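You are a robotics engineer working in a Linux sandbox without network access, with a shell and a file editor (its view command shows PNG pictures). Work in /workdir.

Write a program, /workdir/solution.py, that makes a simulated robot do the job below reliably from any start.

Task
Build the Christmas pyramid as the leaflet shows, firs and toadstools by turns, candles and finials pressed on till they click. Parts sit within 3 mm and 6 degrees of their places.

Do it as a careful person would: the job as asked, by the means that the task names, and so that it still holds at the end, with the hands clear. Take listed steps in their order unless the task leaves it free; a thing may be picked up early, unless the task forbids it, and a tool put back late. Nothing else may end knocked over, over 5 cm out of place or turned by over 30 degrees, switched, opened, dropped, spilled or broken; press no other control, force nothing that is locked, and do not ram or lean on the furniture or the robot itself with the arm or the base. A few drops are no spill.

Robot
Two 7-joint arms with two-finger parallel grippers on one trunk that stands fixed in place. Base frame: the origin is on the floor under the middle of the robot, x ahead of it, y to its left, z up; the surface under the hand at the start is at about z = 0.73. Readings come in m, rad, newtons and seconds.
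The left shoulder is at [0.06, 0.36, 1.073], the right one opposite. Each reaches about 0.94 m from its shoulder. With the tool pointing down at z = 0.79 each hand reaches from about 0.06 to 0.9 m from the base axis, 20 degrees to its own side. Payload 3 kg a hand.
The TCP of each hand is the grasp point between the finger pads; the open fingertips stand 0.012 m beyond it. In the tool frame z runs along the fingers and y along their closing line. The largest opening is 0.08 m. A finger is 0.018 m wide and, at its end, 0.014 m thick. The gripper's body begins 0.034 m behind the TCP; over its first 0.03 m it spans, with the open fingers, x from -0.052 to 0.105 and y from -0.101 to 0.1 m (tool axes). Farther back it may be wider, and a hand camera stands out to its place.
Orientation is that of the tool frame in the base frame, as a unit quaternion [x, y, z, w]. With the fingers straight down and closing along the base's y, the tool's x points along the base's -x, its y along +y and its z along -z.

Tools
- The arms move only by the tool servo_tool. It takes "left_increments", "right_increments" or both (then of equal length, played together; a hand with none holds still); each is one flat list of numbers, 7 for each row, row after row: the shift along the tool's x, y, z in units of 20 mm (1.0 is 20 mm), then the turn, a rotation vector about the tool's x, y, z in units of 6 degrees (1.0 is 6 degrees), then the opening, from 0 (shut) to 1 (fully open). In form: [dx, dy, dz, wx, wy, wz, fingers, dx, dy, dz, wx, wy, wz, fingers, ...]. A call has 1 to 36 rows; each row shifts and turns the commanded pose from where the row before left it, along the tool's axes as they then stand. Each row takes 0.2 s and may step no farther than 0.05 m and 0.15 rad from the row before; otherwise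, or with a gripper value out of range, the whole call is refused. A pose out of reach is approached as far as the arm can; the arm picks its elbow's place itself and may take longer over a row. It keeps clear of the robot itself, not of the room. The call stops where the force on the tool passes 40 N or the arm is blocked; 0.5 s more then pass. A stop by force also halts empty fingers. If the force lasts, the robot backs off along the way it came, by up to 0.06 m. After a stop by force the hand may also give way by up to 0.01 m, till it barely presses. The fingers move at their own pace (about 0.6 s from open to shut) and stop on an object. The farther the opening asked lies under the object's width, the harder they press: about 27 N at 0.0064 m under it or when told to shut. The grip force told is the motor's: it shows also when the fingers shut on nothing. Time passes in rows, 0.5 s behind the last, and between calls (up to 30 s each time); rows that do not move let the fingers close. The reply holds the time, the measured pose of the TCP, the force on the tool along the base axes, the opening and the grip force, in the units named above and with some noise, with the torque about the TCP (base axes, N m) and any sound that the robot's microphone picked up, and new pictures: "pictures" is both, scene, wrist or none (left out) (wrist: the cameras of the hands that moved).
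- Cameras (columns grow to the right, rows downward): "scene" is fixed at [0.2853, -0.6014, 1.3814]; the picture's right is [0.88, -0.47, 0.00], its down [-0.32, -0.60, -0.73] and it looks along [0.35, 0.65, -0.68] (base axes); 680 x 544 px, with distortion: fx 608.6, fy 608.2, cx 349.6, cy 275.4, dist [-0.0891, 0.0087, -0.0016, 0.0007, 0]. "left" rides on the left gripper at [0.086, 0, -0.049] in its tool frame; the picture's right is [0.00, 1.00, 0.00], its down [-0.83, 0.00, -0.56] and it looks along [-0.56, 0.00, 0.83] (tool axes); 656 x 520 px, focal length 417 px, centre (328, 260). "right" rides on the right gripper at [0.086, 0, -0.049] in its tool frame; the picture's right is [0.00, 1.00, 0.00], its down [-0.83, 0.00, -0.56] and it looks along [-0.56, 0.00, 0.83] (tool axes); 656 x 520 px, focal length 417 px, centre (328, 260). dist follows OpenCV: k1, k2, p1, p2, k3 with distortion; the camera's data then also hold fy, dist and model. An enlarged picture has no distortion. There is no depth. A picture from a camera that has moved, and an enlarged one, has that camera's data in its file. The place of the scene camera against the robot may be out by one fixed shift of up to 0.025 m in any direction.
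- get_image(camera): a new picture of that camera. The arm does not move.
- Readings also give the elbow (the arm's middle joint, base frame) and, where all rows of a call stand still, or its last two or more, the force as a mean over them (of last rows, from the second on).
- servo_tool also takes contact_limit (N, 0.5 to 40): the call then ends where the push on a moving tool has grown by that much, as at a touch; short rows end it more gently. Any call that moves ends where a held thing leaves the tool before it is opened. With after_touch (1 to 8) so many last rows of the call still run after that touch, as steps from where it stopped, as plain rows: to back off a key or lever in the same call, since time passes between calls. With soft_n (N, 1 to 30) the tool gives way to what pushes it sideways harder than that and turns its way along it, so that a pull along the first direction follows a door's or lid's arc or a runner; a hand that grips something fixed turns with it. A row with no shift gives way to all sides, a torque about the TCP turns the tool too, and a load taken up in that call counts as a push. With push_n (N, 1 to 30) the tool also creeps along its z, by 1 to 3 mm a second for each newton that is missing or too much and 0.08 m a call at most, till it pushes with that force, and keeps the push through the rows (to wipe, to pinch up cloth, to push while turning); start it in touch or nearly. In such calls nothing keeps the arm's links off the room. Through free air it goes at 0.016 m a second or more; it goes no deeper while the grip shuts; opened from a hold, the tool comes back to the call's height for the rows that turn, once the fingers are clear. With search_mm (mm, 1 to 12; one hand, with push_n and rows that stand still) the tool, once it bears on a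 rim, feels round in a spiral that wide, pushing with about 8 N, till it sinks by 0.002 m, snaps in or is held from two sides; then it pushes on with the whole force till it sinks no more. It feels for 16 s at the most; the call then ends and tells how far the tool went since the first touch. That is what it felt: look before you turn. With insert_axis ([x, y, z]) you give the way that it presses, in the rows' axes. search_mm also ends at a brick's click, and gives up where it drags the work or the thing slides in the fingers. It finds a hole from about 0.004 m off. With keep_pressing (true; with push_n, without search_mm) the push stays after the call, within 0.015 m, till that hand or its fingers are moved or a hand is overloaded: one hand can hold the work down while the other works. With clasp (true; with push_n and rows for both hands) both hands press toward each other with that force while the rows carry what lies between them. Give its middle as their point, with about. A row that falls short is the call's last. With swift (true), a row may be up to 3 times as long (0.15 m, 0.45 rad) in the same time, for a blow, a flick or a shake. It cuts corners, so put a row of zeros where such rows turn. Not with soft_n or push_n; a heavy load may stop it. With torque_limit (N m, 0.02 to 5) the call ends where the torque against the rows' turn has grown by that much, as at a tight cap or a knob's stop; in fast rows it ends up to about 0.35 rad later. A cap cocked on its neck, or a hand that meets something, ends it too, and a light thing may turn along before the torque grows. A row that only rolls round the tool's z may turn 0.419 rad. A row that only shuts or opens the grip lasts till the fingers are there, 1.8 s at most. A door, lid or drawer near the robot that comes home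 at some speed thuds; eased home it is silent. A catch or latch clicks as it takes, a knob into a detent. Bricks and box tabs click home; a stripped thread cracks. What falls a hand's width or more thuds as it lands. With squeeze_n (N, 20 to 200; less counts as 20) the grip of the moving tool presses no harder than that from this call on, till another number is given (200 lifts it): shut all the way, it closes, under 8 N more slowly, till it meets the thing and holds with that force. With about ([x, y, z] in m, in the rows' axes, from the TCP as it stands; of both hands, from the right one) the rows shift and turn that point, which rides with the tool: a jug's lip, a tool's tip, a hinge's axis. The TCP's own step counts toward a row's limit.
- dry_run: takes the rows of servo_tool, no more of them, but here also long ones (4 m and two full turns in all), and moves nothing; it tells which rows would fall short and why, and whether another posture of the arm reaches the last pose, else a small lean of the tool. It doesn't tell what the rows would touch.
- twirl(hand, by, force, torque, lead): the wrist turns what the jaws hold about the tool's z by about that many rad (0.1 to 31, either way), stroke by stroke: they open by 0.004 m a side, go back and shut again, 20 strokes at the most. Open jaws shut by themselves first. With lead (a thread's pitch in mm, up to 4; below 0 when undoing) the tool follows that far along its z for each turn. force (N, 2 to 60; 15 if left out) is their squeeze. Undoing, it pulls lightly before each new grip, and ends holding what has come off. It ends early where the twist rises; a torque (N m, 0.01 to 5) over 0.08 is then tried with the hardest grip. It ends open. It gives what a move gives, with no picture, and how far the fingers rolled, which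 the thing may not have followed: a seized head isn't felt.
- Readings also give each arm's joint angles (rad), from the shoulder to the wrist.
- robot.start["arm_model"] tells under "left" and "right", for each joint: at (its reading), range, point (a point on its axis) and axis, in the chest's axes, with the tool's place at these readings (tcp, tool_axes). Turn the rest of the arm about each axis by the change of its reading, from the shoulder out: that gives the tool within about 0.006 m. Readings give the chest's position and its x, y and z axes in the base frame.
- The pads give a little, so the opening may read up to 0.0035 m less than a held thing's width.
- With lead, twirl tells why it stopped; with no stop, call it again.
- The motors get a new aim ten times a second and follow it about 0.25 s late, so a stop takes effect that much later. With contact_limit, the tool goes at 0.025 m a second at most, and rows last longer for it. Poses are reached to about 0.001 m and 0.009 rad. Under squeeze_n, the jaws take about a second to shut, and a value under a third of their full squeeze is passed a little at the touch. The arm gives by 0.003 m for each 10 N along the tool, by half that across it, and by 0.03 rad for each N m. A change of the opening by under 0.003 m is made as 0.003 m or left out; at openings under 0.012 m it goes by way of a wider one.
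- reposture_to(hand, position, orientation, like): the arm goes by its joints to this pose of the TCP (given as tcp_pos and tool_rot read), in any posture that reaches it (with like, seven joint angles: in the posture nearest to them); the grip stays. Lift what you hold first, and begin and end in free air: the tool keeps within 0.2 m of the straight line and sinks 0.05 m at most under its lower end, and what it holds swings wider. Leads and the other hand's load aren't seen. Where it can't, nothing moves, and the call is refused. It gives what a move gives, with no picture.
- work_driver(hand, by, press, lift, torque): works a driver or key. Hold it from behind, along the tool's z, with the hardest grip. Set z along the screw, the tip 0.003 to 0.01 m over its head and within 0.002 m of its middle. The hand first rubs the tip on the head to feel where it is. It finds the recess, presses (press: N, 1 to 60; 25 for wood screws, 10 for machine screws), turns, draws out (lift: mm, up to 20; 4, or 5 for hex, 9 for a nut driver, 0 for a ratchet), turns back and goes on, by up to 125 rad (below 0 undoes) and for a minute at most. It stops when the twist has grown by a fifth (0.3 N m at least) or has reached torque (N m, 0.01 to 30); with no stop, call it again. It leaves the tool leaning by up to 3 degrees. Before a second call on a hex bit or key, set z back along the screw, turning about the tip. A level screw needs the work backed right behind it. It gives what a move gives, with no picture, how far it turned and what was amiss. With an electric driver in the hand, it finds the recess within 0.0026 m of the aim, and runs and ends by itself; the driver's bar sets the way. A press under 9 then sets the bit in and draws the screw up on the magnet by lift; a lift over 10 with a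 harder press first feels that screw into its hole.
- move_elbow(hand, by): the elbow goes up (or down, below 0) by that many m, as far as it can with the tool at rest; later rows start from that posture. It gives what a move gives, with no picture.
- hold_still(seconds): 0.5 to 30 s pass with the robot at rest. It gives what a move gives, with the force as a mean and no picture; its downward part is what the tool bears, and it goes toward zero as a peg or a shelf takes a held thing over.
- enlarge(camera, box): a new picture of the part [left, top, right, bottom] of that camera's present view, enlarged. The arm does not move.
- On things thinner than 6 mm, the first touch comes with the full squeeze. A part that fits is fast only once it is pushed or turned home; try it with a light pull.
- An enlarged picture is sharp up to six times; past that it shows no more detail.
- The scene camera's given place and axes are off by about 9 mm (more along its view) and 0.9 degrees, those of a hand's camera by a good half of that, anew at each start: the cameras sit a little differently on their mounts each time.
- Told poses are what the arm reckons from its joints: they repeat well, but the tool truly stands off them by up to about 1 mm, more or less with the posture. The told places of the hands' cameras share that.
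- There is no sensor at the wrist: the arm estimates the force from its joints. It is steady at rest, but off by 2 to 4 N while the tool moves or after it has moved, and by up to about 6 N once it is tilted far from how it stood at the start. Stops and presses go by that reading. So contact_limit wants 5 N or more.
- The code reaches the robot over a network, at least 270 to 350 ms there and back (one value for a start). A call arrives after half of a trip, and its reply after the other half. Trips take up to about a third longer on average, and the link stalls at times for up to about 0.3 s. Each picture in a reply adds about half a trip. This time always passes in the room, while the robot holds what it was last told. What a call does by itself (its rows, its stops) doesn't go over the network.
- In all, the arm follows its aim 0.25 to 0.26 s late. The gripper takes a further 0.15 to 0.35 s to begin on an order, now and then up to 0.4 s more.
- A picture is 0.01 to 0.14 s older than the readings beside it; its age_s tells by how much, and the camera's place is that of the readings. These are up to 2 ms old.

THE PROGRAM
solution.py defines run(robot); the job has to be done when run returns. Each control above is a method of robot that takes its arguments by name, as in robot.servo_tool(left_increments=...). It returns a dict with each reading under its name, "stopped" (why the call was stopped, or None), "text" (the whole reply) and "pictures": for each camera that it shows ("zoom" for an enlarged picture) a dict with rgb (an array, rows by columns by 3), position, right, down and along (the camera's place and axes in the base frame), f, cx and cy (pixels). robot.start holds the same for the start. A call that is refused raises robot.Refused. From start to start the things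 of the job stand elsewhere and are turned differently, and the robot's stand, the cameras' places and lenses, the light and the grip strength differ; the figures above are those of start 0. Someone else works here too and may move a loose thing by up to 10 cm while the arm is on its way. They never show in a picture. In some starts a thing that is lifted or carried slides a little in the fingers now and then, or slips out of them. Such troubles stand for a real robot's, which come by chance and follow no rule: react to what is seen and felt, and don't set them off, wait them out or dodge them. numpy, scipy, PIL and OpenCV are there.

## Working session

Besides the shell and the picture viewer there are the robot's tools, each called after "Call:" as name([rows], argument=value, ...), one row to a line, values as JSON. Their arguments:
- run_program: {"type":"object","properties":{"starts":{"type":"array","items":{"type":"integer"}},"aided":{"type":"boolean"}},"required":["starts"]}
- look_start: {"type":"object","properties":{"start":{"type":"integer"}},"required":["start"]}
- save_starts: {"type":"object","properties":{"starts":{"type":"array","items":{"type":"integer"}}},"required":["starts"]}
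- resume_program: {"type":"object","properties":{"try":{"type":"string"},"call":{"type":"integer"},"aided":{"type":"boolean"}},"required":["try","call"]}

Start 0 reads:
t: 0.0
left_tcp_pos: [0.4704, 0.2215, 1.0517]
left_tool_rot: [0.0, 1.0, 0.0, 0.0]
left_force: [-0.1, 0.0, 0.1]
left_ft_torque: [-0.01, 0.0, 0.0]
left_opening: 0.0799
left_grasp_force: 0.0
left_joint angles: [0.173, -0.326, 0.147, 2.47, 0.056, 0.995, 0.281]
left_elbow: [0.0339, 0.3518, 1.3981]
right_tcp_pos: [0.4841, -0.2398, 1.0663]
right_tool_rot: [0.0, 1.0, 0.0, 0.0]
right_force: [0.0, 0.2, 0.1]
right_ft_torque: [-0.04, -0.01, -0.01]
right_opening: 0.0799
right_grasp_force: 0.0
right_joint angles: [0.127, -0.318, 0.141, 2.423, 0.052, 1.033, 0.236]
right_elbow: [0.037, -0.3509, 1.3992]
chest position: [0.0001, -0.0001, 1.0728]
chest axes: [[1.0, -0.0002, 0.0], [0.0002, 1.0, 0.0], [0.0, 0.0, 1.0]]
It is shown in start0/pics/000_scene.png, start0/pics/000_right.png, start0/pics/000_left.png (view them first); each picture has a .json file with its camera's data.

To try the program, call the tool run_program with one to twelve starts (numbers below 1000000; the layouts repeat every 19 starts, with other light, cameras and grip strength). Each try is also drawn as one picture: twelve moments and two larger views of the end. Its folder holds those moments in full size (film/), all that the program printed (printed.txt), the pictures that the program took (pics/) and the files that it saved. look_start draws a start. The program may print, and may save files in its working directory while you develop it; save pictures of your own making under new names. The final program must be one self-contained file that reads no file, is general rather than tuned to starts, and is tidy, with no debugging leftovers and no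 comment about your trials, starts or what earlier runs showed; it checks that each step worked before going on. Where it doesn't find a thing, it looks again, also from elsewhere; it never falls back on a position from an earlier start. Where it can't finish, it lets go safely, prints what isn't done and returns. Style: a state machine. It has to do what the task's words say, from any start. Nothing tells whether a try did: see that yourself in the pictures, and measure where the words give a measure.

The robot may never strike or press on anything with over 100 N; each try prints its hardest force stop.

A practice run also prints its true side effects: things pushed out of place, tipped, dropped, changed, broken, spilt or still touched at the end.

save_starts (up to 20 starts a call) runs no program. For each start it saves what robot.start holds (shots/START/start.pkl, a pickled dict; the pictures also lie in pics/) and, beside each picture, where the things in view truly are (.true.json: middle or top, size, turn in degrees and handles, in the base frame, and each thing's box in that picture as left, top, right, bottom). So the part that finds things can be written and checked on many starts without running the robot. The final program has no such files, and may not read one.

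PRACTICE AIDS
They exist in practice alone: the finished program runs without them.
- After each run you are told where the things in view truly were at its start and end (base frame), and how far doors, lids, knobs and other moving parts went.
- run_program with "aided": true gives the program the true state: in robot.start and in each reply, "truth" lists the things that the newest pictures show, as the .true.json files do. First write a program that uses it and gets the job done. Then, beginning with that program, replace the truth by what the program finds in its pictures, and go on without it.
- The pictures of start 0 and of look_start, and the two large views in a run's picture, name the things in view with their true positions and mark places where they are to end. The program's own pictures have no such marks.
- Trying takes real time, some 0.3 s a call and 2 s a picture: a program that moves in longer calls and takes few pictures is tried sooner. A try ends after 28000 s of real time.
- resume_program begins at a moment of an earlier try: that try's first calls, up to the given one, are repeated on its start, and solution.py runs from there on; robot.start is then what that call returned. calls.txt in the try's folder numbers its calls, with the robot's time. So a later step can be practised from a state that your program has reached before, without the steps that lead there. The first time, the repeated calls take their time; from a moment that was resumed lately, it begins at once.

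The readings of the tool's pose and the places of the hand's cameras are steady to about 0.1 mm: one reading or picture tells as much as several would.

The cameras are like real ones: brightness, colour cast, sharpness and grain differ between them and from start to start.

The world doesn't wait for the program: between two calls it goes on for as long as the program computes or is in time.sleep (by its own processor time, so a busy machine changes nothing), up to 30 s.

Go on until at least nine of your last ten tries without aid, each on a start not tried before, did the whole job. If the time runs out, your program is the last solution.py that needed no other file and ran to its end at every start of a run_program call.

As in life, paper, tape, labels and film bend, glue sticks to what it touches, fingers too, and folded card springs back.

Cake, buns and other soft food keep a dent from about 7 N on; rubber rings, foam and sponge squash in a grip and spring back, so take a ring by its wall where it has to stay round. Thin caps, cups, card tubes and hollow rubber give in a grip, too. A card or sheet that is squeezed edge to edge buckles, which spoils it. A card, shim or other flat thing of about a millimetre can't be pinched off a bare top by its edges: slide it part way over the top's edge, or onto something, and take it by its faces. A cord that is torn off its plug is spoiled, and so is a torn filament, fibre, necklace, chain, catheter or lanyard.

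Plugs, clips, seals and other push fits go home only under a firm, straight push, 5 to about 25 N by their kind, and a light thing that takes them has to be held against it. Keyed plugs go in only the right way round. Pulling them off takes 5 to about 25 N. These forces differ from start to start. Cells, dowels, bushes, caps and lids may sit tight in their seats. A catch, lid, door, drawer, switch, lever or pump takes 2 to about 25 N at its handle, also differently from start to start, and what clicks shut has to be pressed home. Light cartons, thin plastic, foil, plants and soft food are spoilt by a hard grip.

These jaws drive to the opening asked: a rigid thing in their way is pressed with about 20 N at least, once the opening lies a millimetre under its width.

```bash
cd /workdir; ls -laR . | head -50; cat start0/pics/*.json; nproc; python3 -c "import cv2, scipy, numpy; print(cv2.__version__, scipy.__version__, numpy.__version__)"
```

```text
.:
total 16
drwxr-xr-x  4 agent agent 4096 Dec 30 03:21 .
drwxr-xr-x 22 root  root  4096 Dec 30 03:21 ..
drwxr-xr-x  2 agent agent 4096 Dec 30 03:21 pics
drwxr-xr-x  3 agent agent 4096 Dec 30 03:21 start0

./pics:
total 8
drwxr-xr-x 2 agent agent 4096 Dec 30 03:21 .
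drwxr-xr-x 4 agent agent 4096 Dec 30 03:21 ..

./start0:
total 12
drwxr-xr-x 3 agent agent 4096 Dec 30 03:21 .
drwxr-xr-x 4 agent agent 4096 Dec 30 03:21 ..
drwxr-xr-x 2 agent agent 4096 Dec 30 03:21 pics

./start0/pics:
total 1364
drwxr-xr-x 2 agent agent   4096 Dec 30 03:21 .
drwxr-xr-x 3 agent agent   4096 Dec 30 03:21 ..
-rw-r--r-- 1 agent agent    194 Jan  1  1970 000_left.json
-rw-r--r-- 1 agent agent 497284 Jan  1  1970 000_left.png
-rw-r--r-- 1 agent agent    194 Jan  1  1970 000_right.json
-rw-r--r-- 1 agent agent 376858 Jan  1  1970 000_right.png
-rw-r--r-- 1 agent agent    278 Jan  1  1970 000_scene.json
-rw-r--r-- 1 agent agent 491957 Jan  1  1970 000_scene.png
{"position": [0.3842, 0.2205, 1.101], "right": [0.0008, 1.0, 0.0009], "down": [0.8267, -0.0011, 0.5627], "along": [0.5627, 0.0002, -0.8267], "f": 416.9, "cx": 328.0, "cy": 260.0, "age_s": 0.129}{"position": [0.399, -0.2396, 1.1151], "right": [0.0004, 1.0, 0.0015], "down": [0.8265, -0.0013, 0.5629], "along": [0.5629, 0.001, -0.8265], "f": 416.9, "cx": 328.0, "cy": 260.0, "age_s": 0.126}{"position": [0.2853, -0.6014, 1.3814], "right": [0.8809, -0.4734, 0.0], "down": [-0.3223, -0.5997, -0.7325], "along": [0.3467, 0.6452, -0.6808], "f": 608.6, "cx": 349.6, "cy": 275.4, "fy": 608.2, "dist": [-0.0891, 0.0087, -0.0016, 0.0007, 0], "model": "radial", "age_s": 0.105}2
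4.12.0 1.16.1 2.3.5
```

View /workdir/start0/pics/000_scene.png

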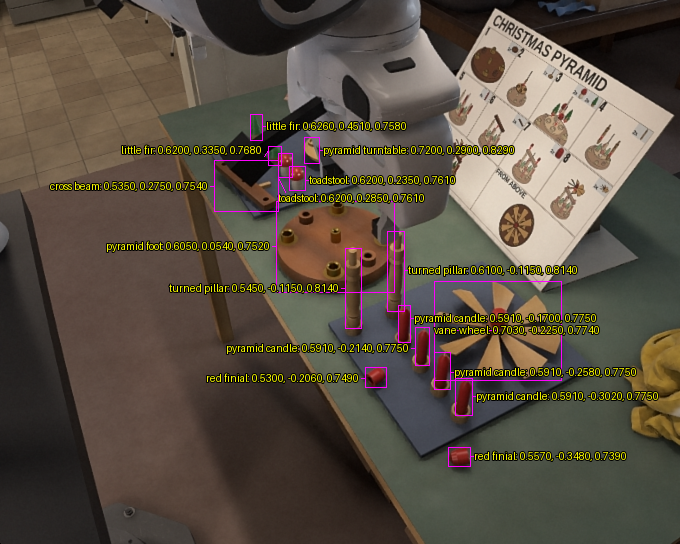

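View /workdir/start0/pics/000_right.png

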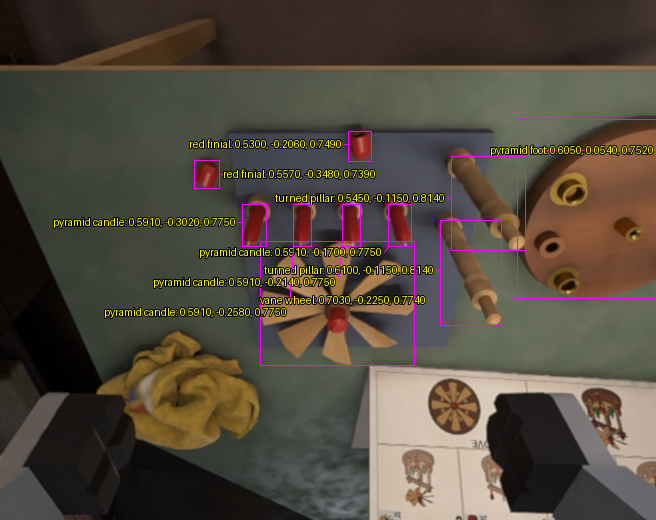

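View /workdir/start0/pics/000_left.png

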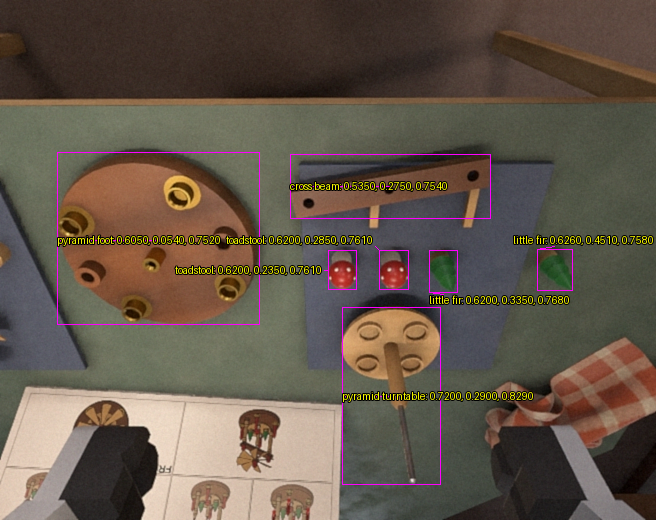

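Call:
save_starts(starts=[0,1,2,3,4,5,6,7,8,9,10,11,12,13,14,15,16,17,18])

```text
shots/0: start.pkl, pics/000_scene.true.json, pics/000_right.true.json, pics/000_left.true.json
shots/1: start.pkl, pics/000_scene.true.json, pics/000_right.true.json, pics/000_left.true.json
shots/2: start.pkl, pics/000_scene.true.json, pics/000_right.true.json, pics/000_left.true.json
shots/3: start.pkl, pics/000_scene.true.json, pics/000_right.true.json, pics/000_left.true.json
shots/4: start.pkl, pics/000_scene.true.json, pics/000_right.true.json, pics/000_left.true.json
shots/5: start.pkl, pics/000_scene.true.json, pics/000_right.true.json, pics/000_left.true.json
shots/6: start.pkl, pics/000_scene.true.json, pics/000_right.true.json, pics/000_left.true.json
shots/7: start.pkl, pics/000_scene.true.json, pics/000_right.true.json, pics/000_left.true.json
shots/8: start.pkl, pics/000_scene.true.json, pics/000_right.true.json, pics/000_left.true.json
shots/9: start.pkl, pics/000_scene.true.json, pics/000_right.true.json, pics/000_left.true.json
shots/10: start.pkl, pics/000_scene.true.json, pics/000_right.true.json, pics/000_left.true.json
shots/11: start.pkl, pics/000_scene.true.json, pics/000_right.true.json, pics/000_left.true.json
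shots/12: start.pkl, pics/000_scene.true.json, pics/000_right.true.json, pics/000_left.true.json
shots/13: start.pkl, pics/000_scene.true.json, pics/000_right.true.json, pics/000_left.true.json
shots/14: start.pkl, pics/000_scene.true.json, pics/000_right.true.json, pics/000_left.true.json
shots/15: start.pkl, pics/000_scene.true.json, pics/000_right.true.json, pics/000_left.true.json
shots/16: start.pkl, pics/000_scene.true.json, pics/000_right.true.json, pics/000_left.true.json
shots/17: start.pkl, pics/000_scene.true.json, pics/000_right.true.json, pics/000_left.true.json
shots/18: start.pkl, pics/000_scene.true.json, pics/000_right.true.json, pics/000_left.true.json
```

```bash
cd /workdir; ls -R shots/0; cat shots/0/pics/000_scene.true.json; echo; python3 -c "
import pickle
d=pickle.load(open('shots/0/start.pkl','rb'))
for k,v in d.items():
    if k=='pictures':
        for c,p in v.items(): print(c,{a:(b if a!='rgb' else b.shape) for a,b in p.items()})
    else: print(k,repr(v))
"
```

```text
shots/0:
pics
start.pkl

shots/0/pics:
000_left.json
000_left.png
000_left.true.json
000_right.json
000_right.png
000_right.true.json
000_scene.json
000_scene.png
000_scene.true.json
{"time_s": 0.0, "things": [{"name": "pyramid foot", "centre": [0.605, 0.054, 0.752], "size": [0.192, 0.192, 0.044], "yaw": 105.0, "tilt": 0, "foot_top_z": [0.73, 0.774], "box": [276, 201, 394, 292]}, {"name": "pyramid turntable", "centre": [0.72, 0.29, 0.829], "size": [0.108, 0.108, 0.178], "yaw": -90.0, "tilt": 0, "foot_top_z": [0.74, 0.918], "box": [304, 137, 319, 163]}, {"name": "little fir", "centre": [0.626, 0.451, 0.758], "size": [0.024, 0.024, 0.056], "yaw": 28.0, "tilt": 0, "foot_top_z": [0.73, 0.786], "box": [250, 114, 262, 140]}, {"name": "toadstool", "centre": [0.62, 0.285, 0.761], "size":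 [0.027, 0.027, 0.043], "yaw": -90.0, "tilt": 0, "foot_top_z": [0.74, 0.783], "box": [278, 153, 292, 177]}, {"name": "little fir", "centre": [0.62, 0.335, 0.768], "size": [0.024, 0.024, 0.056], "yaw": -90.0, "tilt": 0, "foot_top_z": [0.74, 0.796], "box": [268, 146, 281, 165]}, {"name": "toadstool", "centre": [0.62, 0.235, 0.761], "size": [0.027, 0.027, 0.043], "yaw": -90.0, "tilt": 0, "foot_top_z": [0.74, 0.783], "box": [289, 166, 305, 190]}, {"name": "cross beam", "centre": [0.535, 0.275, 0.754], "size": [0.172, 0.026, 0.012], "yaw": -80.0, "tilt": 0, "foot_top_z": [0.748, 0.76], "box": [214, 160, 278, 211]}, {"name": "turned pillar", "centre": [0.61, -0.115, 0.814], "size": [0.019, 0.019, 0.147], "yaw": -90.0, "tilt": 0, "foot_top_z": [0.741, 0.888], "box": [387, 231, 404, 311]}, {"name": "turned pillar", "centre": [0.545, -0.115, 0.814], "size": [0.019, 0.019, 0.147], "yaw": -90.0, "tilt": 0, "foot_top_z": [0.741, 0.888], "box": [345, 248, 361, 328]}, {"name": "vane wheel", "centre": [0.703, -0.225, 0.774], "size": [0.168, 0.168, 0.049], "yaw": -90.0, "tilt": 0, "foot_top_z": [0.75, 0.799], "box": [434, 281, 561, 380]}, {"name": "red finial", "centre": [0.53, -0.206, 0.749], "size": [0.019, 0.019, 0.023], "yaw": 11.0, "tilt": 90, "foot_top_z": [0.74, 0.759], "box": [365, 367, 386, 387]}, {"name": "red finial", "centre": [0.557, -0.348, 0.739], "size": [0.019, 0.019, 0.023], "yaw": 114.0, "tilt": 104, "foot_top_z": [0.726, 0.753], "box": [448, 447, 470, 466]}, {"name": "pyramid candle", "centre": [0.591, -0.17, 0.775], "size": [0.014, 0.014, 0.07], "yaw": -90.0, "tilt": 0, "foot_top_z": [0.74, 0.81], "box": [398, 305, 410, 342]}, {"name": "pyramid candle", "centre": [0.591, -0.214, 0.775], "size": [0.014, 0.014, 0.07], "yaw": -90.0, "tilt": 0, "foot_top_z": [0.74, 0.81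], "box": [415, 327, 429, 365]}, {"name": "pyramid candle", "centre": [0.591, -0.258, 0.775], "size": [0.014, 0.014, 0.07], "yaw": -90.0, "tilt": 0, "foot_top_z": [0.74, 0.81], "box": [434, 352, 450, 389]}, {"name": "pyramid candle", "centre": [0.591, -0.302, 0.775], "size": [0.014, 0.014, 0.07], "yaw": -90.0, "tilt": 0, "foot_top_z": [0.74, 0.81], "box": [455, 378, 472, 415]}]}
stopped None
text 't: 0.0\nleft_tcp_pos: [0.4704, 0.2215, 1.0517]\nleft_tool_rot: [0.0, 1.0, 0.0, 0.0]\nleft_force: [-0.1, 0.0, 0.1]\nleft_ft_torque: [-0.01, 0.0, 0.0]\nleft_opening: 0.0799\nleft_grasp_force: 0.0\nleft_joint angles: [0.173, -0.326, 0.147, 2.47, 0.056, 0.995, 0.281]\nleft_elbow: [0.0339, 0.3518, 1.3981]\nright_tcp_pos: [0.4841, -0.2398, 1.0663]\nright_tool_rot: [0.0, 1.0, 0.0, 0.0]\nright_force: [0.0, 0.2, 0.1]\nright_ft_torque: [-0.04, -0.01, -0.01]\nright_opening: 0.0799\nright_grasp_force: 0.0\nright_joint angles: [0.127, -0.318, 0.141, 2.423, 0.052, 1.033, 0.236]\nright_elbow: [0.037, -0.3509, 1.3992]\nchest position: [0.0001, -0.0001, 1.0728]\nchest axes: [[1.0, -0.0002, 0.0], [0.0002, 1.0, 0.0], [0.0, 0.0, 1.0]]'
t 0.0
left_tcp_pos [0.4704, 0.2215, 1.0517]
left_tool_rot [0.0, 1.0, 0.0, 0.0]
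left_force [-0.1, 0.0, 0.1]
left_ft_torque [-0.01, 0.0, 0.0]
left_opening 0.0799
left_grasp_force 0.0
left_joint angles [0.173, -0.326, 0.147, 2.47, 0.056, 0.995, 0.281]
left_elbow [0.0339, 0.3518, 1.3981]
right_tcp_pos [0.4841, -0.2398, 1.0663]
right_tool_rot [0.0, 1.0, 0.0, 0.0]
right_force [0.0, 0.2, 0.1]
right_ft_torque [-0.04, -0.01, -0.01]
right_opening 0.0799
right_grasp_force 0.0
right_joint angles [0.127, -0.318, 0.141, 2.423, 0.052, 1.033, 0.236]
right_elbow [0.037, -0.3509, 1.3992]
chest position [0.0001, -0.0001, 1.0728]
chest axes [[1.0, -0.0002, 0.0], [0.0002, 1.0, 0.0], [0.0, 0.0, 1.0]]
scene {'position': array([ 0.2853, -0.6014,  1.3814]), 'right': array([ 0.8809, -0.4734,  0.    ]), 'down': array([-0.3223, -0.5997, -0.7325]), 'along': array([ 0.3467,  0.6452, -0.6808]), 'f': 608.6, 'cx': 349.6, 'cy': 275.4, 'fy': 608.2, 'dist': array([-0.0891,  0.0087, -0.0016,  0.0007,  0.    ]), 'model': 'radial', 'age_s': 0.105, 'rgb': (544, 680, 3)}
right {'position': array([ 0.399 , -0.2396,  1.1151]), 'right': array([4.0e-04, 1.0e+00, 1.5e-03]), 'down': array([ 0.8265, -0.0013,  0.5629]), 'along': array([ 0.5629,  0.001 , -0.8265]), 'f': 416.9, 'cx': 328.0, 'cy': 260.0, 'age_s': 0.126, 'rgb': (520, 656, 3)}
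left {'position': array([0.3842, 0.2205, 1.101 ]), 'right': array([8.e-04, 1.e+00, 9.e-04]), 'down': array([ 0.8267, -0.0011,  0.5627]), 'along': array([ 5.627e-01,  2.000e-04, -8.267e-01]), 'f': 416.9, 'cx': 328.0, 'cy': 260.0, 'age_s': 0.129, 'rgb': (520, 656, 3)}
arm_model {'left': {'at': [0.17261, -0.3262, 0.14643, 2.46999, 0.05585, 0.99484, 0.28082], 'range': [[-2.86234, 2.86234], [-1.72788, 1.72788], [-2.86234, 2.86234], [0.10472, 3.03687], [-2.86234, 2.86234], [-0.57596, 3.12414], [-3.64774, 2.07694]], 'point': [[0.06, 0.36, 0.0], [0.06, 0.36, 0.0], [-0.0398, 0.3774, 0.2993], [0.0343, 0.3523, 0.3255], [0.3856, 0.246, 0.1856], [0.3856, 0.246, 0.1856], [0.4702, 0.2216, 0.0787]], 'axis': [[0.0, 0.0, -1.0], [0.1718, 0.9851, 0.0], [0.3157, -0.0551, -0.9473], [0.3061, 0.9508, 0.0468], [-0.806, 0.2327, 0.5442], [0.2774, 0.9608, -0.0001], [-0.0005, 0.0002, 1.0]], 'slides': [False, False, False, False, False, False, False], 'tcp': [0.4703, 0.2216, -0.0213], 'tool_axes': [[-1.0, 0.0002, -0.0005], [0.0002, 1.0, -0.0002], [0.0005, -0.0002, -1.0]]}, 'right': {'at': [0.12689, -0.31782, 0.1412, 2.42269, 0.05166, 1.03341, 0.23475], 'range': [[-2.86234, 2.86234], [-1.72788, 1.72788], [-2.86234, 2.86234], [0.10472, 3.03687], [-2.86234, 2.86234], [-0.57596, 3.12414], [-3.64774, 2.07694]], 'point': [[0.06, -0.36, 0.0], [0.06, -0.36, 0.0], [-0.038, -0.3725, 0.3002], [0.0375, -0.3512, 0.3257], [0.3985, -0.2604, 0.2003], [0.3985, -0.2604, 0.2003], [0.4842, -0.2399, 0.0933]], 'axis': [[0.0, 0.0, 1.0], [-0.1266, 0.992, 0.0], [-0.31, -0.0396, 0.9499], [-0.258, 0.9652, -0.044], [0.8359, 0.2001, -0.5111], [-0.2326, 0.9726, 0.0005], [0.0007, 0.0006, -1.0]], 'slides': [False, False, False, False, False, False, False], 'tcp': [0.4842, -0.2398, -0.0067], 'tool_axes': [[-1.0, 0.0, -0.0007], [0.0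, 1.0, 0.0006], [0.0007, 0.0006, -1.0]]}}
```

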